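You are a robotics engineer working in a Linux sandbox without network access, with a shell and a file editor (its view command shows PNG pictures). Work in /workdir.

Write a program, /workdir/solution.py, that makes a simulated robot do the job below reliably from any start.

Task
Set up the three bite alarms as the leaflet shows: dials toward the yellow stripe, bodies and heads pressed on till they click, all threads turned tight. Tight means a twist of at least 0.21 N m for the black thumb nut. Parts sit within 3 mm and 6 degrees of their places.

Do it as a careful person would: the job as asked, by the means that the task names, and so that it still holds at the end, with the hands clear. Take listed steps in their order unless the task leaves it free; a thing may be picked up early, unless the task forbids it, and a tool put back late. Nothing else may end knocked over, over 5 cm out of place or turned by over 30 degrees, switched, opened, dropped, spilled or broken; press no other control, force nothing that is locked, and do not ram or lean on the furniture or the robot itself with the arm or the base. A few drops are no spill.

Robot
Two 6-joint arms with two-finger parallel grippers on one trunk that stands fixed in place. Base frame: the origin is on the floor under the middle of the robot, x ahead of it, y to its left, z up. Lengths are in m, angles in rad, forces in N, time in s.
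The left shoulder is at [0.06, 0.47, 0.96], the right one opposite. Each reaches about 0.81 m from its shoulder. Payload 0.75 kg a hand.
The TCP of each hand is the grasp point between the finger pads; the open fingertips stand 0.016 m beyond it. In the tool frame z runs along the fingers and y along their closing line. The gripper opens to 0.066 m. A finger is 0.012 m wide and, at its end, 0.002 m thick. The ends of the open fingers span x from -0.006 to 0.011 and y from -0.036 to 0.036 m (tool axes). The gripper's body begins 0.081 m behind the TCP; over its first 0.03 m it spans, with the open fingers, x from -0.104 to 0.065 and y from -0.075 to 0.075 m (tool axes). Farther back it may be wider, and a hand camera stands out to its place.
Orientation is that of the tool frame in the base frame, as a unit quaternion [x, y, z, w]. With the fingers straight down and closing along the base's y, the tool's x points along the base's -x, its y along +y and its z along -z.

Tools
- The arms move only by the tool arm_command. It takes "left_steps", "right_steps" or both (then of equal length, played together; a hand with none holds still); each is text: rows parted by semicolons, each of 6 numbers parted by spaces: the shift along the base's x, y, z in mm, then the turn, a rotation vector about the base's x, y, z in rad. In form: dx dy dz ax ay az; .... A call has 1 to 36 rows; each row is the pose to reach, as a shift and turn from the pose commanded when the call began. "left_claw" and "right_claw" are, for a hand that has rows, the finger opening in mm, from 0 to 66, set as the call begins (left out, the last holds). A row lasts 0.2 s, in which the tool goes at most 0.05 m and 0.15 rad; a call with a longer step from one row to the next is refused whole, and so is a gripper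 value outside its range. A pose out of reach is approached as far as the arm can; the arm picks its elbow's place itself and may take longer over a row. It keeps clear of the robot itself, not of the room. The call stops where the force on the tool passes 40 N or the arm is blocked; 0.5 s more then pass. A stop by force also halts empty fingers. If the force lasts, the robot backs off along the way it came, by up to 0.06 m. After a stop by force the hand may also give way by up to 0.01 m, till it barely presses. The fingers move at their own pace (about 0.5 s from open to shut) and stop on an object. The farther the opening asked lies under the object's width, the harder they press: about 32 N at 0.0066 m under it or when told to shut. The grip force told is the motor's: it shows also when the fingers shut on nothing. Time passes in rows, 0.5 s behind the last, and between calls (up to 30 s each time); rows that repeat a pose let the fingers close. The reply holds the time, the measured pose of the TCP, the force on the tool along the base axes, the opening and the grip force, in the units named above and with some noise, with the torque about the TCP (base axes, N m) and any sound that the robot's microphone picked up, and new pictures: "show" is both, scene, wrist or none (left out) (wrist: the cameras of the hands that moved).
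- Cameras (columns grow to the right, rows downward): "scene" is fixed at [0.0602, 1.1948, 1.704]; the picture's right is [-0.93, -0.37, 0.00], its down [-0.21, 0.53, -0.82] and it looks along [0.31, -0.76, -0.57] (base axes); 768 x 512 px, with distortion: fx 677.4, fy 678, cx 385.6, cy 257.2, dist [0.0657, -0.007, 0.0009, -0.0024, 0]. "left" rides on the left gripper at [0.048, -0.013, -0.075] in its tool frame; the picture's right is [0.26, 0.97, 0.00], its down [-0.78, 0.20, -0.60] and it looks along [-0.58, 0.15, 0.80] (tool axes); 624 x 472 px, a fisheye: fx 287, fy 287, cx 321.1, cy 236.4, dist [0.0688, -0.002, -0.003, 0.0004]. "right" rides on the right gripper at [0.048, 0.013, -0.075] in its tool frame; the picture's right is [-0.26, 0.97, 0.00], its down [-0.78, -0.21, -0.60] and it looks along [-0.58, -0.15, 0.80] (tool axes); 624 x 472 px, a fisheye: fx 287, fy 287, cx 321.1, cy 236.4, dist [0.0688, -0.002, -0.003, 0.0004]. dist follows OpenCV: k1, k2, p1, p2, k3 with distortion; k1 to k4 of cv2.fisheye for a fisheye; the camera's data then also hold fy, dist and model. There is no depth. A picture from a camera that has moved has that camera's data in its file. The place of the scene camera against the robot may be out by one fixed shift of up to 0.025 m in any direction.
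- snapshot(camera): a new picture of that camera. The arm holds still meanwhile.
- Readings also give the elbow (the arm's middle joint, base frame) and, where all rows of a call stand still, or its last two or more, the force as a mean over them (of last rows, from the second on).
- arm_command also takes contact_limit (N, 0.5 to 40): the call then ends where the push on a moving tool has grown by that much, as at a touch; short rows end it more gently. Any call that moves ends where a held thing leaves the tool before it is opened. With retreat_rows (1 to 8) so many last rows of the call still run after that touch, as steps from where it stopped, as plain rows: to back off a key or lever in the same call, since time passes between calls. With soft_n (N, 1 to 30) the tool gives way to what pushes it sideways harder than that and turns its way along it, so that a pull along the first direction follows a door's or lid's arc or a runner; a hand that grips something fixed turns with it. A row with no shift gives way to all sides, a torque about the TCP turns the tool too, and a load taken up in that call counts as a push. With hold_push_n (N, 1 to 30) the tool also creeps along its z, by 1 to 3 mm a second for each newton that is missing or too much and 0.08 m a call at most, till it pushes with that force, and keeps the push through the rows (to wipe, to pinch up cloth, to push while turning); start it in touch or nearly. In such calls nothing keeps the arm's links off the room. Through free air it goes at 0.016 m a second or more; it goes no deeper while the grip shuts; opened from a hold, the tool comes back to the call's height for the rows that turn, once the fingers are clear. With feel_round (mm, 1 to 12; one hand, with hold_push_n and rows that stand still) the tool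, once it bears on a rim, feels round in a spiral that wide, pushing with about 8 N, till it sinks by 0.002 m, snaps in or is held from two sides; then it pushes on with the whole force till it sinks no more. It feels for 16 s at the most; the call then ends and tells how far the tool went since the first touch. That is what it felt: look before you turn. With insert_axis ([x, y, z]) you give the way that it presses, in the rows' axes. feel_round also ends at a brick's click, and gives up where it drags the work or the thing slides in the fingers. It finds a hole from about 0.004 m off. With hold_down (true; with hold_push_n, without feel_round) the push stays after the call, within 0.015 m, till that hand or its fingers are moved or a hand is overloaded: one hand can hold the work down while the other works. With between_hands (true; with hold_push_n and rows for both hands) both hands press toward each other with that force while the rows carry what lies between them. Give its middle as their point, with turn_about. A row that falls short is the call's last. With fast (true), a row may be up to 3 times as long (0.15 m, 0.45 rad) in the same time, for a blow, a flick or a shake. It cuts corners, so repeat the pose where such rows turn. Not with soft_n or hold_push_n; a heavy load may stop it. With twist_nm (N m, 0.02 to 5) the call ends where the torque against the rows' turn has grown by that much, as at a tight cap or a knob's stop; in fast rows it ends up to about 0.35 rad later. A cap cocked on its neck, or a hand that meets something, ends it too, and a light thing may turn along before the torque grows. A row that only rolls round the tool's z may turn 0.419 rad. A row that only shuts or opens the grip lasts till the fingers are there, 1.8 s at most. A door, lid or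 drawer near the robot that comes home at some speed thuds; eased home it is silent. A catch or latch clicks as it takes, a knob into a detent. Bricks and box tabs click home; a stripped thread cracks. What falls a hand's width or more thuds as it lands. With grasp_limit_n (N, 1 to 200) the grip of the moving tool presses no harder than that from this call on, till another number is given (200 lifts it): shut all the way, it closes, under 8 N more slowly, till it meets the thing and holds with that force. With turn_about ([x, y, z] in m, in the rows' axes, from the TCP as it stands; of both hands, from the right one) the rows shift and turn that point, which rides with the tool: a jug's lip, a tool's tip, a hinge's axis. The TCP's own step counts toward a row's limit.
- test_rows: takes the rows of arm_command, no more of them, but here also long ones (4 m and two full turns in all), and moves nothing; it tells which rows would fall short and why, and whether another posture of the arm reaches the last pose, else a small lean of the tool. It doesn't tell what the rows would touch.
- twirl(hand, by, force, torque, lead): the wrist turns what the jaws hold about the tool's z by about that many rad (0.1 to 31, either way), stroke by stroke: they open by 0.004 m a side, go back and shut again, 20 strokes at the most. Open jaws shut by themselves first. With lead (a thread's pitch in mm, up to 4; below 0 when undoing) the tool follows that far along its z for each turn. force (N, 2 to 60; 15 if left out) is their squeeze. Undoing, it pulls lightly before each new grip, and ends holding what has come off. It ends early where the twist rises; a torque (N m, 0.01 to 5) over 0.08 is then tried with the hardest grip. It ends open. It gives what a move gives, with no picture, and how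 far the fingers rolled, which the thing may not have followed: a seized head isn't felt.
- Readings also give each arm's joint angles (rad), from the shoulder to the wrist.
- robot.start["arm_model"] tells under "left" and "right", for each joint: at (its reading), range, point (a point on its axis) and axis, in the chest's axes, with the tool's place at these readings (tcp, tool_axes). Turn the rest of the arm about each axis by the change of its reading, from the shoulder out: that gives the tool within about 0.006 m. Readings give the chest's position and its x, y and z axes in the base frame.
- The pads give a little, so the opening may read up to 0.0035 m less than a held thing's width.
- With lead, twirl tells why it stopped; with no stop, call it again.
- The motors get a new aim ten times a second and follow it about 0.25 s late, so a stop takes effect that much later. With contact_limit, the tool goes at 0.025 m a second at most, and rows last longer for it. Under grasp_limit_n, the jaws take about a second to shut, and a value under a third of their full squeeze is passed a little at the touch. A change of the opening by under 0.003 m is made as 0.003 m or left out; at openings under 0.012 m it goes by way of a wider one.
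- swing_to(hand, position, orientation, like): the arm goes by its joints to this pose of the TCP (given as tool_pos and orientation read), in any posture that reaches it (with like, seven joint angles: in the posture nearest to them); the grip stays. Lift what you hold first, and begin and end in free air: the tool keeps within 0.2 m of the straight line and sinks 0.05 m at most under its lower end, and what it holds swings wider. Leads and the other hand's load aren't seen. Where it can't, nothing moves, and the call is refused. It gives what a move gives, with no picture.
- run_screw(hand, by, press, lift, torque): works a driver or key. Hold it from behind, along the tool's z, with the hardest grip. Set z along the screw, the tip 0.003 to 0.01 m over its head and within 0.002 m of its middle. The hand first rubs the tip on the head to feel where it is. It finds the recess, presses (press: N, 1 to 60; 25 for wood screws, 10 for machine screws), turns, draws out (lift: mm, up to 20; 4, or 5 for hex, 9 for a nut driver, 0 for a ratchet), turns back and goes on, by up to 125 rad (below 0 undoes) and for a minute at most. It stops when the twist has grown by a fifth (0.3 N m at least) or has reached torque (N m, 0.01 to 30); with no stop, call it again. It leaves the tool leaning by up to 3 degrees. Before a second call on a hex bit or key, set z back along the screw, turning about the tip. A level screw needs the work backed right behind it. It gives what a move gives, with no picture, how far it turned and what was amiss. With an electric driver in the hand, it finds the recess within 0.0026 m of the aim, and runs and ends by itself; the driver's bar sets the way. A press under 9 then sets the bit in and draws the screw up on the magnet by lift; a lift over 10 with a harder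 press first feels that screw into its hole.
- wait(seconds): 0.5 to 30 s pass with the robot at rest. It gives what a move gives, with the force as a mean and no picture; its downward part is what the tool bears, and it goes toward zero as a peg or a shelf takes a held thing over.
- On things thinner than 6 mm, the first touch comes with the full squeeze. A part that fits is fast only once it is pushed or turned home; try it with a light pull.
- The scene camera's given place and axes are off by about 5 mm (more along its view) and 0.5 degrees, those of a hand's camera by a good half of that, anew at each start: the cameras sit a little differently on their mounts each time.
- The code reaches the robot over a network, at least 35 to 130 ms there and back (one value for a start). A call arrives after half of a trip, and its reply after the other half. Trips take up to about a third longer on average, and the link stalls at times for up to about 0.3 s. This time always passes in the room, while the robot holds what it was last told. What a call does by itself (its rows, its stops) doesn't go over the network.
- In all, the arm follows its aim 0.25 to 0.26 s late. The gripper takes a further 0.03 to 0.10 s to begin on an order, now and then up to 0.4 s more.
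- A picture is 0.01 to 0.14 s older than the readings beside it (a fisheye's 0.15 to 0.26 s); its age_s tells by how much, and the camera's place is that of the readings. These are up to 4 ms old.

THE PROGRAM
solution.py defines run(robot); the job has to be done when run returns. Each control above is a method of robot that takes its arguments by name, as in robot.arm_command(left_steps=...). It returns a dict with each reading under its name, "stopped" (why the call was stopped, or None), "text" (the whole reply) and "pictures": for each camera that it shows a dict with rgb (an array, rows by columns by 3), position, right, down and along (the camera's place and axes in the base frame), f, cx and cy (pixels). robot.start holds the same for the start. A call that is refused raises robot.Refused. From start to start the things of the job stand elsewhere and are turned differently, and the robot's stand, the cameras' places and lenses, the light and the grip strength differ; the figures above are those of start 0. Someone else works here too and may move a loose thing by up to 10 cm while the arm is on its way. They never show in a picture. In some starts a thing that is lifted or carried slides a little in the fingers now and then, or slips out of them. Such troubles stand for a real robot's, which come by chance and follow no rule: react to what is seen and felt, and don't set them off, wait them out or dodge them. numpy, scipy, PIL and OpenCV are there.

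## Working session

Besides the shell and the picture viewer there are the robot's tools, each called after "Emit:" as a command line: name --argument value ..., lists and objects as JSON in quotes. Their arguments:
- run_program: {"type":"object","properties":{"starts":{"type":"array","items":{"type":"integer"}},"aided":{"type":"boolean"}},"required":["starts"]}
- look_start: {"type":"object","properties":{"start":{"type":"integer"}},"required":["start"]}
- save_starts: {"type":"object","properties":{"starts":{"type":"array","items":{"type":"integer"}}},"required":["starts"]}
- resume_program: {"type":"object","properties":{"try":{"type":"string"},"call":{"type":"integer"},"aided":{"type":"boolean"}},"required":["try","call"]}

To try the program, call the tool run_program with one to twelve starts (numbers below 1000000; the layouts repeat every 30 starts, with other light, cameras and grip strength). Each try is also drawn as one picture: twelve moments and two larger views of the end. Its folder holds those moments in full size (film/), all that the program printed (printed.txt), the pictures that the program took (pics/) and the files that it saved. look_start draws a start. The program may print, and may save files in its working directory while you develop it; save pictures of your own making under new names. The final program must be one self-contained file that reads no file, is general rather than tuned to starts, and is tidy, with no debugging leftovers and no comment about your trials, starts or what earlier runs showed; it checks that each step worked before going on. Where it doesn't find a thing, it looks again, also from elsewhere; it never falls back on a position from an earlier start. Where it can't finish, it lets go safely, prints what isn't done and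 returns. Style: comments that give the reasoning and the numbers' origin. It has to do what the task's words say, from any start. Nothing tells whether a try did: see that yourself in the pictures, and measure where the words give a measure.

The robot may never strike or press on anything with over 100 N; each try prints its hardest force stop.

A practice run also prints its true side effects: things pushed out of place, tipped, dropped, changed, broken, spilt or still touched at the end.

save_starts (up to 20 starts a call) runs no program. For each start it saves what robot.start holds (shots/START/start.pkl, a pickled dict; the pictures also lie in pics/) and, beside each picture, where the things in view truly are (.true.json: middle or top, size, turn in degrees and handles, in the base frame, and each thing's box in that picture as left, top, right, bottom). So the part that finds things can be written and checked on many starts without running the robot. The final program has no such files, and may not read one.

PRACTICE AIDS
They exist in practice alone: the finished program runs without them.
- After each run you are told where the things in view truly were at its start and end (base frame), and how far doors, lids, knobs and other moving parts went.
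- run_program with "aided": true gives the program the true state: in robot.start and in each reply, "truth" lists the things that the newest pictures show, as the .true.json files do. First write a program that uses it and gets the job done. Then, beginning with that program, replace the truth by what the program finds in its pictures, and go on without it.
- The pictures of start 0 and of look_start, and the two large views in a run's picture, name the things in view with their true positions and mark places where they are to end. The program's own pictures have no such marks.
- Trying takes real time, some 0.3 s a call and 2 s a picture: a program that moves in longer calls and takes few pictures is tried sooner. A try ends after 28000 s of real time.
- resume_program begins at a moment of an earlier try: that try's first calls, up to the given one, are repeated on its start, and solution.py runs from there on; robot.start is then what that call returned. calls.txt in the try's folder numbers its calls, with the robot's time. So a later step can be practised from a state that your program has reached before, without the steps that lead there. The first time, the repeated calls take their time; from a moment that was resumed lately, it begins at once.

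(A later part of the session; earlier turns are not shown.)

```bash
cd /workdir; cat src/g_room.py
```

```text
# ---------------------------------------------------------------------------
# The room: what is where, kept up to date from every picture
# ---------------------------------------------------------------------------

# A thing on the table is free along it; the table holds its height and lean.
def standing(shift_mm, turn_deg):
    return spread((shift_mm, shift_mm, 0.2), (0.2, 0.2, turn_deg))


# One that has fallen may also lean on the plate's edge or on a dial.
FALLEN = spread((0, 0, 3), (4, 4, 0))
# Between the pads a thing can slide and swing, but hardly move along their closing line.
BETWEEN_PADS = spread((1.5, 0.7, 1.5), (1, 2, 1))
PINCH = np.array([3, 0, 10]) * MM   # where the fingertips bear, in the tool frame
UPRIGHT = Pose()
RAISED = 0.07   # a part whose foot is higher than this is on the stand; the bar lies at 0.108


class Thing:
    def __init__(self, name, shape, period=2 * np.pi, colour=None):
        self.name, self.shape, self.colour = name, shape, colour
        self.period = period   # the turn about its z after which it looks the same
        self.pose = None       # None while not found
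        self.rests = [UPRIGHT]   # how it may stand on the table
        self.lookalikes = [Pose()]   # shifts and turns after which many of its edges still fit
        self.length = None     # of the part that is the same end for end, if there is one
        self.sightings = 0
        self.grasps, self.lift = [], 0.03   # ways to take it, and how far it then goes straight up
        self.rescues = []      # ways to take it when it has fallen over
        self.skews = ()        # degrees by which the fingers may turn it as they shut
        self.misses = collections.Counter()   # failed tries by arm and heading
        self.risk = 3          # the planner's cost for putting it down on the way
        self.held = False
        self.place = None      # where it has been mounted
        self.state = None      # what the last picture told: 'seen', 'missed' or None (not in view)
        self.doubted = False   # whether a good view has missed it since it was last seen
        self.match = 0.0

    def correct(self, step):
        if self.pose:
            self.pose = self.pose + step

    def tumble(self):
        """From now on it may lie any way up."""
        self.rests = self.shape.rests()

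    def lose(self):
        """If the last picture missed it, it may have fallen, and has to be looked for."""
        if self.state == 'missed':
            self.tumble()
            self.doubted = True

    @property
    def tumbled(self):
        return len(self.rests) > 1

    def play(self, shift_mm, turn_deg):
        return standing(shift_mm, turn_deg) + FALLEN * self.tumbled

    def settled(self, pose):
        """The nearest pose in which it rests on the table."""
        rest = max(self.rests, key=lambda rest: rest.R[2] @ pose.R[2])
        return upright(*pose.p[:2], 0, (pose @ rest.inv).yaw) @ rest


class Belief:
    """One covariance over the arms' errors and the things' poses (a Kalman filter).

    Because they share it, a picture ties the hand to the things in it to a fraction of a
    millimetre, though neither is known that well in the room.
    """

    def __init__(self, arms, things):
        sizes = [len(Arm.DOUBT)] * len(arms) + [6] * len(things)
        ends = np.cumsum(sizes)
        self.slots = {owner: slice(end - size, end)
                      for owner, size, end in zip(arms + things, sizes, ends)}
        self.cov = np.zeros((ends[-1], ends[-1]))
        for arm in arms:
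            self.assume(arm, np.diag(Arm.DOUBT ** 2))

    def assume(self, owner, cov):
        slot = self.slots[owner]
        self.cov[slot, :] = self.cov[:, slot] = 0
        self.cov[slot, slot] = cov

    def loosen(self, owner, cov):
        self.cov[self.slots[owner], self.slots[owner]] += cov

    def tie(self, thing, base, play):
        """From now on the thing goes with its base, but for some play."""
        lever = np.eye(6)
        lever[:3, 3:] = np.cross(np.eye(3), thing.pose.p - base.pose.p).T
        slot, rows = self.slots[thing], lever @ self.cov[self.slots[base]]
        self.cov[slot, :], self.cov[:, slot] = rows, rows.T
        self.cov[slot, slot] = rows[:, self.slots[base]] @ lever.T + play

    def moved(self, arm):
        """Fade the arm's rest error with its way since the last picture."""
        # Even a short way leaves a little doubt: the readings come in steps of 1.5 mrad.
        keep = min(arm.nearness(arm.q), 0.95)
        rest = slice(self.slots[arm].stop - 6, self.slots[arm].stop)
        self.cov[rest, :] *= keep
        self.cov[:, rest] *= keep
        self.cov[rest, rest] += (1 - keep ** 2) * np.diag(Arm.DOUBT[-6:] ** 2)
        arm.errors[-6:] *= keep
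        arm.anchor = arm.q

    def view(self, arm, thing, pose):
        """How the state moves the thing against the arm's camera, and the doubt that follows."""
        H = np.zeros((6, len(self.cov)))
        H[:, self.slots[arm]] = -arm.sway(pose.p)
        H[:, self.slots[thing]] = np.eye(6)
        # The shapes and the lens are good to about 0.3 mm and 0.3 degrees.
        return H, H @ self.cov @ H.T + spread(0.3, 0.3)

    def update(self, H, before, after, step):
        """Take over a fit that moved the thing by `step` and shrank its doubt."""
        gain = self.cov @ H.T @ np.linalg.inv(before)
        self.cov -= gain @ (before - after) @ gain.T
        self.cov = (self.cov + self.cov.T) / 2
        for owner, slot in self.slots.items():
            owner.correct(gain[slot] @ step)


class Sight:
    """One picture of an arm's camera, and the work of telling what it shows."""

    def __init__(self, room, arm, data):
        self.room, self.arm = room, arm
        self.picture, self.eye = Picture(data, arm.balance), arm.eye
        self.hand = [Item(fingers(round(arm.gap / MM)), arm.mount.inv, rides=True, measured=False)]

    def screens(self, but=None):
        """All that may hide something."""
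        items = [Item(thing.shape, thing.pose, measured=False)
                 for thing in self.room.things + [self.room.block]
                 if thing.pose and thing is not but and not thing.held]
        if self.arm.load not in (None, but):
            items.append(Item(self.arm.load.shape, self.arm.mount.inv @ self.arm.grip, None, True, False))
        return self.hand + items

    def reach(self, point, cov):
        """Three times the doubt about a point, in pixels."""
        distance = np.linalg.norm(point - self.eye.p)
        doubt = np.sqrt(np.linalg.eigvalsh(cov[:3, :3])[-1])
        return int(np.clip(3 * doubt / distance * self.picture.focal[0], 6, 24))

    def try_pose(self, thing, pose, cov, reach):
        item = Item(thing.shape, pose, cov.copy())
        fit(self.picture, [item] + self.screens(thing), self.eye, reach=reach)
        return item

    def near(self, thing):
        middle = self.eye.inv @ (thing.pose @ thing.shape.middle)
        # Beyond 0.45 m a millimetre is less than two thirds of a pixel.
        return middle[2] > -thing.shape.radius and np.linalg.norm(middle) < 0.45

    def doubt(self, thing):
        """How far a thing may be from where the camera expects it."""
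        return np.sqrt(np.trace(self.room.belief.view(self.arm, thing, thing.pose)[1][:3, :3]))

    def orient(self, things):
        """Fit the camera to these things all at once, starting from all around, and take a clear gain.

        One thing alone, long or half hidden, may also fit at a wrong place.
        """
        def fitted(eye, cov=spread(8, 2)):
            items = [Item(thing.shape, thing.pose, standing(1.5, 1.5)) for thing in things]
            eye, _ = fit(self.picture, items + [item for item in self.screens() if item.rides], eye, cov)
            return sum(item.support for item in items), sum(item.seen for item in items), eye

        # The wrist's joints may be 6 degrees off their readings; a fit finds its way from about 3.
        eyes = [self.eye @ Pose(R=turn(angles * DEG))
                for angles in cuboid(range(-8, 9, 4), range(-8, 9, 4), (-6, 0, 6))]
        for count in (8, 2, 1):
            best = sorted(map(fitted, eyes), key=lambda result: -result[0])[:count]
            eyes = [eye for _, _, eye in best]
        worth, seen, eye = best[0]
        if worth < max(fitted(self.eye, None)[0] + 20, 0.3 * seen):
            return
        belief, pose = self.room.belief, things[0].pose
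        step = self.eye @ eye.inv @ pose - pose
        H, cov = belief.view(self.arm, things[0], pose)
        if step @ np.linalg.solve(cov, step) > 30:
            belief.loosen(self.arm, np.diag(Arm.DOUBT ** 2))
            H, cov = belief.view(self.arm, things[0], pose)
        belief.update(H, cov, np.linalg.inv(np.linalg.inv(cov) + np.linalg.inv(spread(2, 1))), step)
        self.eye = self.arm.eye

    def check(self, thing, again=True):
        """Refine a known thing's pose, or note that it is not where it should be."""
        belief, thing.state = self.room.belief, None
        if not self.near(thing):
            return
        H, cov = belief.view(self.arm, thing, thing.pose)
        reach = self.reach(thing.pose.p, cov)
        item = first = self.try_pose(thing, thing.pose, cov, reach)
        if item.seen < 10:
            return
        if again and not thing.place and (thing.sightings < 3 or reach > 10 or item.match < 0.6):
            item = self.second_opinion(thing, item, cov)
        step = item.pose - thing.pose
        thing.match = item.match
        surprise = step @ np.linalg.solve(cov, step)
        if item.match > 0.55 and surprise > 30 and again:
            # Plainly there, but not quite where it was: it or the arm has given way.
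            if item is not first and thing.pose.p[2] < RAISED:
                thing.pose, thing.sightings = thing.settled(item.pose), 0
            belief.loosen(thing, standing(1, 1) if thing.place else thing.play(4, 3))
            belief.loosen(self.arm, np.diag(Arm.DOUBT ** 2 * (np.arange(21) > 14)) * 4)
            self.check(thing, False)
        elif item.match > 0.45 and surprise < 40:
            thing.state, thing.doubted = 'seen', False
            thing.sightings += item.seen > 20
            belief.update(H, cov, item.cov, step)
            self.eye = self.arm.eye
            if thing.colour and thing.period > np.pi and self.dials_behind(thing, thing.pose):
                thing.pose = thing.pose @ upright(0, 0, 0, np.pi)
        else:
            thing.state = 'missed'
            thing.doubted |= item.seen > 20 and item.match < 0.3

    def second_opinion(self, thing, item, cov):
        """A fit can lock on a pose that only looks alike; take another if it matches clearly better."""
        poses = [thing.pose @ other for other in thing.lookalikes]
        rivals = [self.try_pose(thing, pose, cov + standing(3, 5), 10) for pose in poses]
        best = max(rivals, key=lambda rival: rival.match * (rival.seen > 0.7 * item.seen), default=item)
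        return self.try_pose(thing, best.pose, cov, 6) if best.match > item.match + 0.06 else item

    def dials_behind(self, body, pose):
        """A body's outline is the same from behind; only the dark panel tells its front."""
        eye = self.eye
        for face in (-1, 1):
            points = pose @ (cuboid([16.5 * face], (-9, 0, 9), (15, 25, 35, 48)) * MM)
            clear = unit(eye.p - points) @ pose.R[:, 0] * face > 0.3
            pixels = self.picture.project(eye.inv @ points)
            clear &= self.picture.shows(pixels)
            for item in self.screens(body):
                into = (eye @ item.in_camera(eye)).inv
                clear &= ~item.shape.hides(into @ eye.p, into @ points)
            if clear.sum() >= 5:
                painted = likeness(self.picture.at(pixels[clear][None]))[..., PAINTS.index(body.colour)]
                return painted.mean() > 0.75 if face < 0 else painted.mean() < 0.25
        return False

    def check_load(self, floor):
        """Refine how the held thing sits in the fingers.  It may have slid down as far as `floor`."""
        arm, thing = self.arm, self.arm.load
        turned = np.kron(np.eye(2), arm.mount.R.T)

        def fitted(grip, cov):
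            item = Item(thing.shape, arm.mount.inv @ grip, turned @ cov @ turned.T, True)
            fit(self.picture, [item] + self.screens(thing), self.eye, reach=12)
            return item

        item = first = fitted(arm.grip, arm.grip_cov)
        fall = max(((arm.tool @ arm.grip) @ thing.shape.cloud)[:, 2].min() - floor, 0)
        usual = max(thing.match, 0.6)
        if fall > 0.008 or item.match < 0.8 * usual:
            like, hidden = likeness(self.picture.rgb), self.cover(self.hand)
            layers = [(np.where(hidden, 0, like[..., paints].max(-1) - 0.5), corners)
                      for paints, corners in thing.shape.blobs]
            area = self.mask(first.pose @ corners for _, corners in layers).sum() + 2000

            def worth(rival):
                """Upright edges fit anywhere along a slide: level ones and the paint covered count apart."""
                paint = sum(layer[self.mask([rival.pose @ corners])].sum() for layer, corners in layers)
                return ((rival.match + rival.rungs) / 2 + 3.5 * max(paint, 0) / area
                        - 0.008 * angle_of(rival.pose - first.pose) - 9 * (rival.seen < 10))

            down = unit(-arm.tool.R[2] * (1, 0, 1))
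            slides = np.arange(-0.012, min(fall, 0.04) + 0.003, 0.004)
            best = max((fitted(arm.grip + down * slide, BETWEEN_PADS) for slide in slides), key=worth)
            if best.match < 0.85 * usual:
                swung = [Pose(PINCH, about_y(swing * DEG)) @ Pose(-PINCH) @ arm.mount @ best.pose
                         for swing in (-24, -16, -8, 8, 16, 24)]
                best = max([best] + [fitted(grip, BETWEEN_PADS) for grip in swung], key=worth)
            item = best if worth(best) > worth(first) + 0.1 else first
        thing.match = item.match
        thing.state = 'seen' if item.seen > 10 and item.match > 0.3 else 'missed'
        if thing.state == 'seen':
            arm.grip, arm.grip_cov = arm.mount @ item.pose, turned.T @ item.cov @ turned

    # -- finding things anew

    def mask(self, solids):
        """The pixels that these convex solids take, given by their corners in the camera's frame."""
        mask = np.zeros(self.picture.rgb.shape[:2], np.uint8)
        for corners in solids:
            # Straight edges bend in a fisheye picture, so cut each solid into many points.
            mix = np.linspace(0, 1, 5)[:, None, None, None]
            points = (corners[:8, None] * mix + corners[None] * (1 - mix)).reshape(-1, 3)
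            points = points[points[:, 2] > 0.005]
            if len(points):
                outline = cv2.convexHull((16 * self.picture.project(points)).round().astype(np.int32))
                cv2.fillConvexPoly(mask, outline, 1, shift=4)
        return mask > 0

    def cover(self, items):
        """The pixels that these items take, and those next to them."""
        mask = self.mask(item.in_camera(self.eye) @ corners
                         for item in items for corners in item.shape.corners)
        return cv2.dilate(mask.astype(np.uint8), np.ones((3, 3))) > 0

    def on_level(self, pixel, height):
        eye = self.eye
        ray = eye.R @ self.picture.rays(np.array([pixel]))[0]
        return eye.p + ray * (height - eye.p[2]) / min(ray[2], -1e-3)

    def probes(self, shape, pose):
        """Pixels that should (weight above 0) and should not (below 0) have the shape's paints."""
        found = []
        for paints, corners in shape.blobs:
            corners = (self.eye.inv @ pose) @ corners
            pixels = self.picture.project(corners).astype(np.float32)
            hull = cv2.convexHull(pixels, returnPoints=False)[:, 0]
            hull = np.r_[hull, hull[0]]
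            way = np.r_[0, np.cumsum(np.linalg.norm(np.diff(pixels[hull], axis=0), axis=1))]
            # Straight edges bend in a fisheye picture, so the probes are spread out in space.
            points = np.stack([np.interp(np.linspace(0, way[-1], 24, endpoint=False), way, c)
                               for c in corners[hull].T], 1)
            rim, core = np.split(self.picture.project(np.r_[points, (points + points.mean(0)) / 2]), 2)
            out = unit(np.roll(rim, -1, 0) - np.roll(rim, 1, 0))[:, ::-1] * (1, -1)
            share = 1 / 24 / len(shape.blobs)
            found += [(paints, np.r_[rim - 2 * out, core], share / 2),
                      (paints[:1], rim + 2.5 * out, -share)]
        return found

    def guesses(self, thing, rest, layer, pixel, size):
        """Poses on the table that explain a blob, with their scores (1 at best)."""
        shape = thing.shape
        span = np.arange(-size, size + 1, 2)
        shifts = np.stack(np.meshgrid(span, span), -1).reshape(-1, 2)
        anchor = rest @ shape.blobs[0][1].mean(0)
        period = thing.period if abs(rest.R[2, 2]) > 0.5 else 2 * np.pi
        # Steps of yaw that move the shape's far end by 5 mm.
        for yaw in np.arange(0, period, 0.005 / np.linalg.norm((rest.R @ (shape.high - shape.middle))[:2])):
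            def placed(where):
                return Pose(self.on_level(where, anchor[2]) - about_z(yaw) @ anchor, about_z(yaw)) @ rest

            votes = 0
            for paints, pixels, weight in self.probes(shape, placed(pixel)):
                cells = np.clip(pixels.round().astype(int) + shifts[:, None], 0,
                                np.array(self.picture.rgb.shape[1::-1]) - 1)
                votes += weight * layer(paints)[cells[..., 1], cells[..., 0]].sum(1)
            yield votes.max(), placed(pixel + shifts[votes.argmax()])

    def blobs(self, thing, layer):
        """Middle and size (px) of the blobs on the table that might be a piece of this thing."""
        paints, corners = thing.shape.blobs[0]
        mask = cv2.morphologyEx((layer(paints[:1]) > 0.5).astype(np.uint8), cv2.MORPH_OPEN,
                                np.ones((3, 3)))
        _, _, stats, middles = cv2.connectedComponentsWithStats(mask)
        sides = np.sort(np.ptp(corners, axis=0))
        for (_, _, width, height, area), pixel in zip(stats[1:], middles[1:]):
            point = self.on_level(pixel, np.mean([(rest @ corners)[:, 2] for rest in thing.rests]))
            scale = self.picture.focal[0] / np.linalg.norm(point - self.eye.p)
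            # Someone may have moved it by 10 cm, and a dropped thing may bounce a little farther.
            near = not thing.pose or np.linalg.norm((point - thing.pose.p)[:2]) < 0.13 + thing.shape.radius
            if near and within_reach(point) and 0.15 < area / (sides[1] * sides[2] * scale ** 2) < 5:
                yield pixel, int(min(max(width, height, sides[2] * scale) / 2, 28))

    def search(self, wanted, witness=None):
        """Look for these things among the blobs that no other thing explains.

        With a second picture as a witness, a guess need not show as well, but must fit both.
        """
        if not wanted:
            return
        like = likeness(self.picture.rgb)
        like[~self.picture.shows(np.indices(like.shape[:2]).T[..., ::-1].swapaxes(0, 1))] = 0
        while wanted:
            taken = self.cover(self.hand + [Item(thing.shape, thing.pose) for thing in self.room.things
                                            if thing.state == 'seen' and thing.shape.radius < 0.1])
            layer = functools.lru_cache(None)(lambda paints: like[..., paints].max(-1) * ~taken)
            finds = []
            for thing in {thing.pose or thing.shape: thing for thing in wanted[::-1]}.values():
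                for (pixel, size), rest in itertools.product(self.blobs(thing, layer), thing.rests):
                    ranked = sorted(self.guesses(thing, rest, layer, pixel, size), key=lambda g: -g[0])
                    for score, pose in ranked[:4]:
                        score += 0.2 * bool(witness)
                        if score > 0.6:
                            finds.append((self.weigh(thing, pose, score, witness), thing, pose, tuple(pixel)))
            finds = sorted((find for find in finds if find[0] > 0), key=lambda find: -find[0])
            accepted, spent = [], []
            for _, thing, pose, blob in finds:
                twins = [other for other in wanted if other.shape is thing.shape]
                # One blob shows one thing; what else it holds is left for the next round.
                if twins and blob not in spent and not self.collides(thing, pose, wanted):
                    # Of equal things, take the one that was last seen nearest to here.
                    twin = min(twins, key=lambda twin: np.linalg.norm(twin.pose.p - pose.p)
                               if twin.pose else 0.04)
                    if self.accept(twin, pose):
                        accepted, spent = accepted + [twin], spent + [blob]
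                        wanted = [other for other in wanted if other is not twin]
            if not accepted:
                return

    def collides(self, thing, pose, but):
        """Whether the thing, at this pose, would have its middle in or right by another."""
        middle = pose @ thing.shape.middle[None]
        return any(other.shape.distance(other.pose.inv @ middle) < 0.005
                   for other in self.room.things + [self.room.block]
                   if other.pose and not other.held and other not in but)

    def weigh(self, thing, pose, score, witness):
        """Fit a guess's edges; its worth is 0 unless both edges and paints agree."""
        sway = self.arm.sway(pose.p)
        slot = self.room.belief.slots[self.arm]
        item = self.try_pose(thing, pose, sway @ self.room.belief.cov[slot, slot] @ sway.T
                             + thing.play(10, 10), 6)
        if item.match * score < thing.shape.merit or item.seen < 12:
            return 0
        items = [item, witness.try_pose(thing, item.pose, spread(2, 1.5), 8)] if witness else [item]
        return score * sum(item.support for item in items)

    def which_end(self, thing, witness):
        """Which way round a fallen post or nut lies; only its stud or its boss tells."""
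        def worth(pose):
            first = self.try_pose(thing, pose, thing.play(5, 5), 8)
            items = first, witness.try_pose(thing, first.pose, spread(2, 1.5), 8)
            # A wrong guess often fits as well, but some millimetres into the table or over it.
            return sum(item.support - ((item.pose - pose)[2] / 0.002) ** 2 for item in items)

        flipped = thing.pose @ Pose(thing.length * EZ, turn(np.pi * EX))
        return max(thing.settled(thing.pose), thing.settled(flipped), key=worth)

    def accept(self, thing, pose):
        if thing.shape.radius < 0.1 and pose.lean < 0.1:
            # Of two ways round that look alike, take the one that faces the robot.
            pose = upright(*pose.p, wrap(pose.yaw, np.pi))
        before, thing.pose, thing.sightings = thing.pose, pose, 0
        self.room.belief.assume(thing, thing.play(20, 10))
        self.check(thing)
        if thing.state != 'seen':
            thing.pose, thing.doubted = before, True
        return thing.state == 'seen'


def within_reach(point):
    """On the part of the table that an arm can work on."""
    return point[0] > 0.2 and math.hypot(point[0] - 0.06, abs(point[1]) - 0.47) < 0.78
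```

```bash
cd /workdir; cat src/j_skills.py
```

```text
# ---------------------------------------------------------------------------
# Handling: looking round, taking, carrying and putting down
# ---------------------------------------------------------------------------

# Where an arm looks from: x and y (toward its own side) of the TCP, its height, the tilt and the roll.
# Together the pictures cover all that the arm can reach, and each spot from two sides.
VIEWS = ((0.40, 0.05, 0.22, 12, 0), (0.27, 0.15, 0.20, 0, 0), (0.42, 0.24, 0.21, 10, 0),
         (0.42, 0.44, 0.21, 10, 0), (0.54, 0.34, 0.21, 12, 0), (0.29, 0.40, 0.20, 0, 0),
         (0.53, 0.17, 0.23, 28, 0), (0.55, 0.52, 0.22, 12, 0),
         (0.64, 0.28, 0.19, 35, 150), (0.50, 0.18, 0.19, 30, 150), (0.58, 0.46, 0.19, 30, 150))
REST = (0.30, 0.52, 0.28, 10, 0)
FRONT = (0.45, 0.05, 0.30, 35, 0)   # shows the whole stand


class Hands:
    def __init__(self, robot):
        self.room = Room(robot)
        self.arms = self.room.arms
        for arm in self.arms:
            arm.swing(self.posture(arm, REST))
        self.busy = None     # the arm that is away from its rest
        self.fruitless = 0   # searches that found nothing

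    @staticmethod
    def posture(arm, view):
        x, y, z, tilt, roll = view
        return joints_for(Pose(np.array([x, arm.side * y, z]) - arm.shoulder,
                               pointing(tilt * DEG) @ about_z(arm.side * roll * DEG)))

    def look(self, arm, floor=0.0):
        """Take in the picture that ended the arm's last move."""
        thing = arm.load
        slipped = thing and arm.gap < 0.003
        if slipped:
            pose = arm.tool @ arm.grip
            thing.tumble()
            thing.held, thing.doubted, thing.sightings, arm.load = False, True, 0, None
            # Right over its place, it has most likely dropped into it.
            over = arm.goal and arm.goal.height(pose) < np.inf
            thing.pose = arm.goal.pose if over else thing.settled(pose)
            self.room.belief.assume(thing, spread((2, 2, 8), 3) if over else thing.play(10, 10))
        self.room.see(arm, floor)
        if slipped:
            raise Trouble('the %s slipped out of the fingers' % thing.name)

    def move(self, arm, tool, **options):
        arm.go(tool, show=True, **options)
        self.look(arm)

    def travel(self, arm, q, look=True):
        """Take the arm to the joint angles q, clear of the things, with the other one at rest."""
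        if self.busy not in (None, arm):
            self.park(self.busy)
        self.busy = arm
        for _ in range(3):
            route = Space(arm, self.room.points()).route(q, arm.gap if arm.load else OPEN)
            arm.follow(route, claw=None if arm.load else OPEN, show=look)
            if look:
                self.look(arm)
            if not arm.stopped:
                return
        if arm.load:
            self.release_if_stuck(arm)
        raise Trouble('the %s arm was stopped on its way' % arm.name)

    def release_if_stuck(self, arm):
        """A load that has not come free is let go rather than torn out."""
        thing, pose = arm.load, arm.tool @ arm.grip
        if arm.goal and arm.goal.height(pose) < arm.goal.depth:
            self.let_go(arm, pose, arm.goal.base)
            raise Defeat('the %s is jammed' % thing.name)
        if np.linalg.norm(pose.p - thing.pose.p) < 0.01:
            self.let_go(arm, pose)
            thing.pose = None   # something fixed only looked like it
            raise Trouble('the %s does not come up' % thing.name)

    def park(self, arm):
        self.travel(arm, self.posture(arm, REST), look=False)
        self.busy = None

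    def survey(self):
        """Look from the near views until everything has been seen twice, from the others until once."""
        for views, times in ((VIEWS[:5], 2), (VIEWS[5:], 0)):
            for arm in sorted(self.arms, key=lambda arm: arm is not self.busy):
                for view in views:
                    if not all(thing.pose and thing.sightings >= times for thing in self.room.things):
                        self.travel(arm, self.posture(arm, view))
        self.find(self.room.plate)
        self.room.plate.lookalikes = []   # it has been seen whole, and stays where it is

    def find(self, thing):
        """Look for a thing gone astray, first from where its last place shows best."""
        def remoteness(option):
            arm, view = option
            # The camera looks at the table about 0.12 m ahead of the fingers.
            ahead = np.array([view[0] + 0.12 * (view[4] == 0), arm.side * view[1]])
            return np.linalg.norm(ahead - thing.pose.p[:2]) if thing.pose else -arm.side

        for count, (arm, view) in enumerate(sorted(itertools.product(self.arms, VIEWS), key=remoteness)):
            if thing not in self.room.astray():
                return
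            if count == 2 and thing in self.room.loose():
                thing.tumble()   # it may have been knocked over
            if count == 6:
                thing.pose = None   # it may be anywhere
            # Each new search looks from a little elsewhere.
            aside = (0, 0.04, -0.04)[self.fruitless % 3]
            self.travel(arm, self.posture(arm, np.add(view, (0, aside, 0, 0, 0))))
        if thing in self.room.astray():
            self.fruitless += 1
            raise Trouble('the %s is nowhere to be seen' % thing.name)

    def identify(self, thing):
        """From one side, a fallen thing may pass for one that lies another way: search from two, close by."""
        points, sights = self.room.points(), []
        # A little ahead of the fingers, they hide nothing of it; a long thing needs 30 mm more.
        behind = 0.03 if thing.shape.radius < 0.06 else 0
        for side in (1, -1):
            views = []
            for arm, heading, tilt, far in itertools.product(
                    self.arms, (0, 20, 40), (0, 15, 30, 45), (0.12, 0.18, 0.24)):
                tool = (Pose(thing.pose @ thing.shape.middle, pointing(tilt * DEG, side * heading * DEG))
                        @ Pose((behind, 0, -far)))
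                space = Space(arm, points)
                if space.strain(tool) < np.inf and space.clearance(tool, OPEN) > 0.02:
                    views.append((space.strain(tool) + 20 * far + (tilt - heading) / 20, arm, tool))
            if not views:
                return
            _, arm, tool = min(views, key=lambda view: view[0])
            self.travel(arm, arm.reach(tool))
            sights.append(self.room.sight)
        seen, thing.state = thing.state == 'seen', None
        if not seen or thing.pose.p[2] < RAISED:   # else it has fallen into its place on the stand
            sights[1].search([thing], sights[0])
        if thing.state == 'seen' and thing.length:
            sights[1].accept(thing, sights[1].which_end(thing, sights[0]))
        thing.doubted = not seen and thing.state != 'seen'

    def take(self, arm, thing, grasp):
        planned = thing.pose

        def goal():
            """The tool's pose for the grasp, as long as the thing stays where the plan has it."""
            shift = np.linalg.norm(thing.pose @ thing.shape.middle - planned @ thing.shape.middle)
            if thing.doubted or shift > 0.012 or angle_of(thing.pose - planned) > 15:
                raise Trouble('the %s is not where it was' % thing.name)
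            tool = thing.pose @ grasp.approach
            # The fingertips keep 3 mm clear of the table.
            return tool + max(0, 0.003 - (tool @ hand(round(grasp.opening / MM)).cloud)[:, 2].min()) * EZ

        self.travel(arm, arm.reach(backed(goal())))
        thing.doubted |= thing.state != 'seen'
        self.move(arm, goal(), claw=grasp.opening)
        try:
            for _ in range(3):
                off = (goal() @ Pose(PINCH)) - (arm.tool @ Pose(PINCH))
                # Along the pads the grasp must be right; across them the fingers centre the thing.
                if (np.abs(off[:3] @ arm.tool.R) < (0.002, 0.003, 0.0025)).all() and angle_of(off) < 2.5:
                    break
                self.move(arm, goal())
            arm.set_claw(0)
            # The pads give, so the opening reads up to 3.5 mm under the width.
            if not -0.005 < arm.gap - grasp.width < 0.002:
                thing.misses[arm, grasp.heading] += 1
                thing.sightings = 0
                self.room.belief.loosen(thing, standing(4, 10))
                raise Trouble('the fingers missed the %s' % thing.name)
        except Trouble:
            self.draw_back(arm, grasp.opening)
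            raise
        # The fingers centre the thing and square it up to their pads.
        slip = (arm.tool.inv @ thing.pose @ grasp.approach) - Pose()
        arm.grip = (Pose() + slip * (1, 0, 1, 0, 1, 0)) @ grasp.pose.inv
        arm.load, arm.grip_cov, arm.goal = thing, spread(1.5, 2), None
        thing.held, thing.rests[0] = True, UPRIGHT
        self.move(arm, arm.tool + thing.lift * EZ)

    def draw_back(self, arm, gap):
        """Open the fingers, which takes them up to four rows, and draw them back."""
        arm.send([arm.neutral], rest=1)
        self.move(arm, backed(arm.tool), claw=gap, wait=4)

    def let_go(self, arm, pose, base=None):
        """Leave the held thing at this pose, on the table or on a base, and look at it."""
        thing = arm.load
        thing.pose, thing.held, arm.load = pose, False, None
        if base:
            self.room.belief.tie(thing, base, spread((1, 1, 2), 1.5))
        else:
            self.room.belief.assume(thing, thing.play(3, 3))
            # One that had fallen may have been taken for the wrong way up.
            thing.sightings *= not thing.tumbled
        self.draw_back(arm, arm.gap + 0.018)

    def put_down(self, arm, spot):
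        self.travel(arm, arm.reach((spot + 0.015 * EZ) @ arm.grip.inv))
        for depth in (0.002, 0.005, 0.008):
            self.move(arm, (spot + -depth * EZ) @ arm.grip.inv, push=1)
            pose = arm.tool @ arm.grip
            if pose.p[2] < spot.p[2] + 0.002:
                break
        self.let_go(arm, arm.load.settled(pose))

    def set_aside(self, arm):
        """Put the held thing on the best free spot that can be reached with the grip as it is."""
        space, thing = Space(arm, self.room.points()), arm.load
        spots = [spot for rest in thing.rests if from_above(rest @ arm.grip.inv)
                 for spot in free_spots(space.points, thing, 0.425, rest, range(-180, 180, 30))]
        cost, spot = min(((space.cost(spot, arm.grip.inv, arm.gap + 0.018, 0.03) + 3 * spot.lean
                           + abs(wrap(spot.yaw, thing.period)), spot) for spot in spots),
                         key=lambda pair: pair[0], default=(np.inf, None))
        if cost < np.inf:
            self.put_down(arm, spot)
        elif not thing.tumbled:
            thing.tumble()   # it cannot be stood up like this, but perhaps laid down
            self.set_aside(arm)
        else:
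            raise Trouble('no room to put the %s down' % thing.name)
```

```bash
cd /workdir; cat src/k_mounting.py src/z_job.py
```

```text
# ---------------------------------------------------------------------------
# Mounting: getting a held part into its place and making it fast
# ---------------------------------------------------------------------------

# N m.  The task asks for 0.21, but the joints' friction alone may read nearly this much.
TWIST = 0.29
PITCH = 1.25 * MM   # of the studs' M8 thread
DOWN = 2.5 * MM     # a nut that is home may still be seen this high


class Place:
    """Where a part belongs: at `seat` on its base, after going `depth` mm into or over it.

    It may first touch something at `mouth` mm over the seat.
    """

    def __init__(self, base, seat, depth, mouth=None):
        self.base, self.seat = base, seat
        self.depth, self.mouth = depth * MM, (mouth or depth) * MM

    @property
    def pose(self):
        return self.base.pose @ self.seat

    def height(self, pose):
        """How high over its seat a part at this pose is; endless if it is plainly beside the place."""
        off = pose - self.pose
        return off[2] if np.linalg.norm(off[:2]) < 0.012 and angle_of(off) < 8 else np.inf


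class Fitter(Hands):
    @staticmethod
    def over(arm, place, height):
        """The tool's pose that holds the load this high over its place."""
        return (place.pose + height * EZ) @ arm.grip.inv

    def offset(self, arm, place):
        """Look, and tell how the load lies from its place.  A touch may have shifted the grip."""
        arm.grip_cov = arm.grip_cov + spread(0.5, 1)
        self.look(arm, floor=place.pose.p[2] + place.depth)
        return (arm.tool @ arm.grip) - place.pose

    def hover(self, arm, place):
        arm.goal = place
        self.travel(arm, arm.reach(self.over(arm, place, place.mouth + 0.016)))
        for _ in range(3):
            off = (arm.tool @ arm.grip) - place.pose
            if np.linalg.norm(off[:2]) < 0.003 and angle_of(off) < 2:
                return
            self.move(arm, self.over(arm, place, place.mouth + 0.008))

    @staticmethod
    def peck(arm, rim, top):
        """Down lightly, to and fro on the rim, and a push of 3 N."""
        # Only toward the shoulder and back is the arm stiff enough to slide a thing on the rim.
        outward = unit((arm.tool.p - arm.shoulder) * (1, 1, 0))
        path = [rim + (top + 0.005) * EZ] + [rim + (out * outward + up * EZ) * MM for out, up in (
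            (0, 2), (1, -2.5), (-2.5, -3), (0, -3.5))]
        arm.follow([arm.reach(tool) for tool in path], push=3, slow=3, show=True)

    @staticmethod
    def feel(arm, rim, top):
        """Slower, and harder on the grip, but it also gets past the ledge just inside each mouth."""
        arm.follow([arm.reach(rim + (top + up * MM) * EZ) for up in (5, 1, -1)], slow=2)
        arm.send([arm.aim], show=True, hold_push_n=8, feel_round=4, insert_axis=[0, 0, -1])

    def enter(self, arm, place):
        """Get the load into the mouth of its place.  The fits are closer than the arm's scatter of 1 mm."""
        self.hover(arm, place)
        ahead = unit(arm.tool.R[:, 2] * (1, 1, 0))
        top, bias, error, clicks = place.mouth - place.depth, np.zeros(3), np.zeros(3), arm.clicks
        grip = arm.grip
        # The last tries lie off along the view, where the pictures are least sure.
        for far, attempt in [(0, self.peck), *itertools.product((0, 0, -2, 2), (self.peck, self.feel))]:
            shift = far * MM * ahead + error
            attempt(arm, self.over(arm, place, place.depth) + (shift + bias), top)
            off = self.offset(arm, place)
            if arm.clicks > clicks:
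                return
            if arm.load.state != 'seen':
                # Something has pushed it askew in the fingers.
                self.move(arm, arm.tool + 0.02 * EZ)
                if arm.load.state != 'seen':
                    break
                continue
            # Feeling round can also cock it on the rim with one side down; that is not in.
            cocked = attempt is self.feel and (np.linalg.norm(off[:2]) > 0.0025 or angle_of(off) > 3)
            sunk = place.depth - place.height(arm.tool @ arm.grip + -error)
            if sunk > (0.008 if cocked else min(0.0035, place.depth / 3)):
                return
            if angle_of(arm.grip - grip) > 20:
                break   # turned this far in the fingers, it needs a new grip
            if attempt is self.peck:
                # Where it landed off its aim, the next aim makes up for part of that.
                bias = np.clip(bias + 0.4 * (shift - off[:3]) * (1, 1, 0), -0.003, 0.003)
            # It stands on the rim, so more height than that is an error of distance in the picture.
            height = off[2] - error[2] - place.depth
            top = min(0, place.mouth - place.depth, key=lambda top: abs(top - height))
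            sight = (arm.tool @ arm.grip).p - arm.eye.p
            excess = np.clip(off[2] - place.depth - top - 0.0015, 0, 0.006)
            error = excess * sight / min(sight[2], -0.7 * np.linalg.norm(sight))
        raise Trouble('the %s does not go in' % arm.load.name)

    def press(self, arm, place, force, **options):
        """Press toward the seat.  The aim only ever goes down, or the part might come out again."""
        arm.send([arm.pressing(arm.reach(self.over(arm, place, 0)), force)], rest=3, **options)

    def leave(self, arm, place, clicked=False):
        """Let go of a part that is in its place, and see that it stays there."""
        thing = arm.load
        self.let_go(arm, place.pose, place.base)
        if not clicked and (thing.state == 'missed' or place.height(thing.pose) > 0.0045):
            thing.lose()
            raise Trouble('the %s does not sit right' % thing.name)
        thing.place = place

    def seat(self, arm, place):
        """Posts, bar and batteries only slide home, but may sit tight: press until they go no deeper."""
        self.enter(arm, place)
        last = np.inf
        for force, within in ((6, 0), (13, 0.0015), (20, 0.003), (26, 0.0045)):
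            self.press(arm, place, force, show=True)
            self.offset(arm, place)
            height = place.height(arm.tool @ arm.grip)
            if height == np.inf or arm.load.state != 'seen':
                break
            if height < within and last - height < 0.001:
                return self.leave(arm, place)
            last = height
        raise Trouble('the %s does not go home' % arm.load.name)

    def snap(self, arm, place):
        """Bodies and heads click at 5 to 25 N; the push grows until one is heard."""
        clicks = arm.clicks
        self.enter(arm, place)
        for force in (10, 16, 21, 26, 30, 34):
            if arm.clicks == clicks and not arm.stopped:
                self.press(arm, place, force)
        arm.send([arm.neutral], show=True)
        self.offset(arm, place)
        if arm.clicks == clicks:
            raise Trouble('the %s does not click' % arm.load.name)
        self.leave(arm, place, clicked=True)

    def screw(self, arm, place):
        """Set the nut on its stud and turn it tight."""
        nut = arm.load
        self.enter(arm, place)
        self.let_go(arm, place.pose + ((arm.tool @ arm.grip) - place.pose)[2] * EZ, place.base)
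        nut.place = place
        for _ in range(3):
            # Once its thread has taken, the nut must not be lifted: the post would come along.
            if nut.state == 'missed' or place.height(nut.pose) > place.depth - 0.002:
                nut.place = None
                nut.lose()
                raise Trouble('the nut is not on its stud')
            if self.tighten(arm, nut):
                return
        raise Defeat('the nut does not get tight')

    def sweep(self, arm, nut):
        """The tilt that lets the hand swing farthest round the nut, and that swing's headings."""
        space = Space(arm, self.room.points([nut] + self.room.posts))
        best = []
        for tilt in range(30, 66, 5):
            grasps = [Grasp(12, 30, heading, tilt) for heading in range(100, -101, -5)]
            for free, run in itertools.groupby(grasps, lambda grasp: space.cost(
                    Pose(nut.place.pose.p + 0.004 * EZ), grasp.pose, 0.046, 0) < 5):
                best = max(best, list(run) * int(free), key=len)
        if len(best) < 5:
            raise Defeat('no room to turn the nut')
        return best

    def stroke(self, arm, nut, grasps, back, sink, show):
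        """Swing the gripped nut through these grasps, go back open, and tell how surely it held (0 to 1)."""
        def arc(some, below=0.0):
            return [arm.reach(Pose(nut.pose.p - below * EZ) @ grasp.pose) for grasp in some]

        arm.follow(arc(grasps[2::2] + grasps[-1:], sink), push=0, twist_nm=TWIST)
        # A nut that stands fast may also drag the hand to a stop, but so might a collision.
        held = 1 if arm.twist > TWIST or 'torque' in (arm.stopped or '') else 0.5 * bool(arm.stopped)
        heading = np.arctan2(arm.tool.R[1, 2], arm.tool.R[0, 2]) / DEG
        self.room.belief.loosen(nut, spread((0.1, 0.1, 0.5), 0.1))
        arm.send([arm.aim], claw=0.046)
        way = [grasp for grasp in back[::-2] if grasp.heading > heading] + back[:1]
        arm.follow(arc(way), show=show or held > 0)
        if show or held:
            self.look(arm)
        return held

    def tighten(self, arm, nut):
        """The tool cannot stand upright this far out, so the whole hand swings round the nut.

        The nut is tight when it is down, sinks no more, and has held three times against the hardest
        grip, which slips at about 0.4 N m.  Fingers that slip wander off and drag at the stand from
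        about 35 degrees on, so the strokes after a hold are of 20.
        """
        grasps = self.sweep(arm, nut)
        self.travel(arm, arm.reach(backed(Pose(nut.pose.p) @ grasps[0].pose)))
        self.move(arm, Pose(nut.pose.p) @ grasps[0].pose, claw=0.046)
        height = (nut.pose - nut.place.pose)[2]
        holds, held, tight, turned, limit = [], 0, False, 0, (height / PITCH + 2) * 360
        while turned < limit and not tight:
            # With the elbow this straight, any new aim may lift the hand by 10 mm, and the nut with it.
            arm.send([arm.aim], claw=0)
            if arm.gap < 0.024:
                break   # the nut, 30 mm wide, is not between the fingers
            # Until its thread has taken, only a push keeps it on the stud; 5 mm make about 3 N.
            sink = 0.005 if turned < 180 else 0.001
            some = grasps[:5] if held else grasps
            before, turned = turned, turned + some[0].heading - some[-1].heading
            held = self.stroke(arm, nut, some, grasps, sink, height < DOWN or turned // 360 > before // 360)
            height = (nut.pose - nut.place.pose)[2]
            holds.append((height, held * (height < DOWN)))
            tight = sum(surety for then, surety in holds if then - height < PITCH / 2) >= 3
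        self.draw_back(arm, 0.046)
        return tight
# ---------------------------------------------------------------------------
# The job, in the leaflet's order
# ---------------------------------------------------------------------------

def turns(count, y, z):
    """A seat at y and z (mm) on its base, in each of the turns that look alike."""
    return [upright(0, y * MM, z * MM, 2 * np.pi * k / count) for k in range(count)]


class Job(Fitter):
    def steps(self):
        """Name, the things that will do, their places, and the way to mount them."""
        room = self.room
        for side, y in zip(('left', 'right'), POSTS_Y):
            yield side + ' post', room.posts, [Place(room.plate, s, 32) for s in turns(4, y, 8)], self.seat
        yield 'bar', [room.bar], [Place(room.plate, s, 27.5) for s in turns(1, 0, 108)], self.seat
        for side, post in zip(('left', 'right'), sorted(room.posts, key=lambda post: -post.pose.p[1])):
            yield side + ' nut', room.nuts, [Place(post, s, 14) for s in turns(12, 0, 114)], self.screw
        for colour, body in room.bodies.items():
            seats = turns(1, PEGS_Y[colour], 13.8)
            yield body.name, [body], [Place(room.bar, s, 14) for s in seats], self.snap
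        for colour, body in room.bodies.items():
            seats = turns(1, 0, 40.6)
            yield colour + ' battery', room.batteries, [Place(body, s, 26) for s in seats], self.seat
        for colour, head in room.heads.items():
            # The head passes over the battery, which stands 22 mm out of the collar.
            seats = turns(1, 0, 62.7)
            yield head.name, [head], [Place(room.bodies[colour], s, 4, 26) for s in seats], self.snap

    def carry(self, cost, thing, arm, grasp, goal):
        if cost == np.inf:
            raise Trouble('no way to take the %s' % thing.name)
        self.take(arm, thing, grasp)
        self.put_down(arm, goal)

    def ease(self, thing, points):
        """The least cost of taking the thing where it stands, among these points."""
        return min([9] + [option[0] for option in options(self.arms, points, thing, thing.pose, thing.lift)])

    def make_way(self):
        """Move out the parts that the finished stand would shut in, nearest to the robot first."""
        room, stand = self.room, self.room.finished_stand()
        parts = [thing for thing in room.loose() if thing.pose and thing not in room.posts + [room.bar]]
        for thing in sorted(parts, key=lambda thing: thing.pose.p[0]):
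            under = thing.shape.distance((thing.pose + thing.lift * EZ).inv @ stand) < 0.03
            if under or any(self.ease(thing, np.vstack([points, stand])) > self.ease(thing, points) + 1
                            for points in (room.points(room.loose()), room.points([thing]))):
                self.find(thing)
                self.stand_up_fallen()
                self.unblock(thing)
                self.carry(*plan_aside(room, thing, room.bar))

    def unblock(self, thing):
        """If loose neighbours leave the fingers no room at the thing, move them aside."""
        room = self.room
        near = [other for other in room.loose() if other is not thing and other not in room.astray()
                and other.shape.distance(other.pose.inv @ thing.pose.p[None]) < 0.1]
        for other in sorted(near, key=lambda other: self.ease(thing, room.points([thing, other]))):
            if self.ease(thing, room.points([thing])) > self.ease(thing, room.points([thing] + near)) + 4:
                carry = plan_aside(room, other, thing)
                if carry[0] < np.inf:
                    self.carry(*carry)

    def clear_middle(self, thing):
        """Make room to hand the thing over."""
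        for other in self.room.loose():
            if other is not thing and other not in self.room.astray() and in_middle(other.pose.p) > 0.5:
                carry = plan_aside(self.room, other, thing)
                if carry[0] < np.inf and in_middle(carry[-1].p) < 0.5:
                    self.carry(*carry)

    def bring(self, things, places):
        """Get one of these things into a hand that can mount it; returns that arm and the place."""
        room = self.room
        for _ in range(6):
            loose = [thing for thing in things if not thing.place]
            if all(thing in room.astray() for thing in loose):
                self.find(loose[0])
            self.stand_up_fallen()
            poses = [place.pose for place in places]
            carry = cost, thing, arm, grasp, goal = min(
                (plan(room, thing, poses, places[0].mouth + 0.01)
                 for thing in loose if thing not in room.astray()), key=lambda carry: carry[0])
            if cost == np.inf:
                self.unblock(thing)
                self.clear_middle(thing)
            elif goal in poses:
                self.take(arm, thing, grasp)
                return arm, places[poses.index(goal)]
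            else:
                self.carry(*carry)
        raise Trouble('no way to take the %s to its place' % things[0].name)

    def stand_up(self, thing):
        """Find out how a thing lies that may have fallen, and get it on its foot."""
        for _ in range(6):
            if thing.pose:
                self.identify(thing)
            if thing in self.room.astray():
                self.find(thing)
            elif thing.pose.lean < 0.5:
                thing.rests = [UPRIGHT]
                return
            else:
                self.unblock(thing)
                self.carry(*plan_upright(self.room, thing))
        raise Trouble('the %s does not stand' % thing.name)

    def stand_up_fallen(self):
        for thing in self.room.loose():
            if thing.tumbled:
                self.stand_up(thing)

    def recover(self):
        """After trouble, get the hands empty."""
        for arm in self.arms:
            if arm.load:
                for _ in range(3):
                    if Space(arm, self.room.points()).clearance(arm.tool, arm.gap, arm.load) < 0.012:
                        self.move(arm, arm.tool + 0.02 * EZ)
                self.set_aside(arm)

    def insist(self, name, action):
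        for _ in range(10):
            try:
                self.recover()
                return action()
            except (Trouble, self.room.robot.Refused) as trouble:
                print('%s: %s' % (name, trouble))
        raise Defeat('%s did not work out' % name)

    def inspect(self):
        """A last look at the stand."""
        arm = self.busy
        self.travel(arm, self.posture(arm, FRONT))
        for thing in self.room.things:
            if thing.place and thing.state == 'seen' and thing.place.height(thing.pose) > 0.0045:
                print('The %s may not sit right.' % thing.name)

    def work(self):
        self.insist('survey', self.survey)
        self.insist('making way', self.make_way)
        for name, things, places, fasten in self.steps():
            self.insist(name, lambda: fasten(*self.bring(things, places)))
        self.insist('last look', self.inspect)

    def withdraw(self):
        """Leave with empty hands.  A load that finds no free spot is lowered onto whatever lies under it."""
        try:
            self.insist('withdrawing', lambda: self.busy and self.park(self.busy))
        except Defeat:
            arm = self.busy
            if arm.load:
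                with contextlib.suppress(Trouble):
                    arm.go(arm.tool + -(arm.tool @ arm.grip).p[2] * EZ, contact_limit=10)
                arm.set_claw(OPEN)
            with contextlib.suppress(Trouble):
                arm.go(backed(arm.tool))


def run(robot):
    job = Job(robot)
    try:
        job.work()
    except Exception as reason:   # whatever ends the work, the hands must still let go safely
        left = [thing.name for thing in job.room.things if not thing.place and thing is not job.room.plate]
        print('Not done: %s.  Not mounted: %s.' % (reason, ', '.join(left) or 'nothing'))
    job.withdraw()
```

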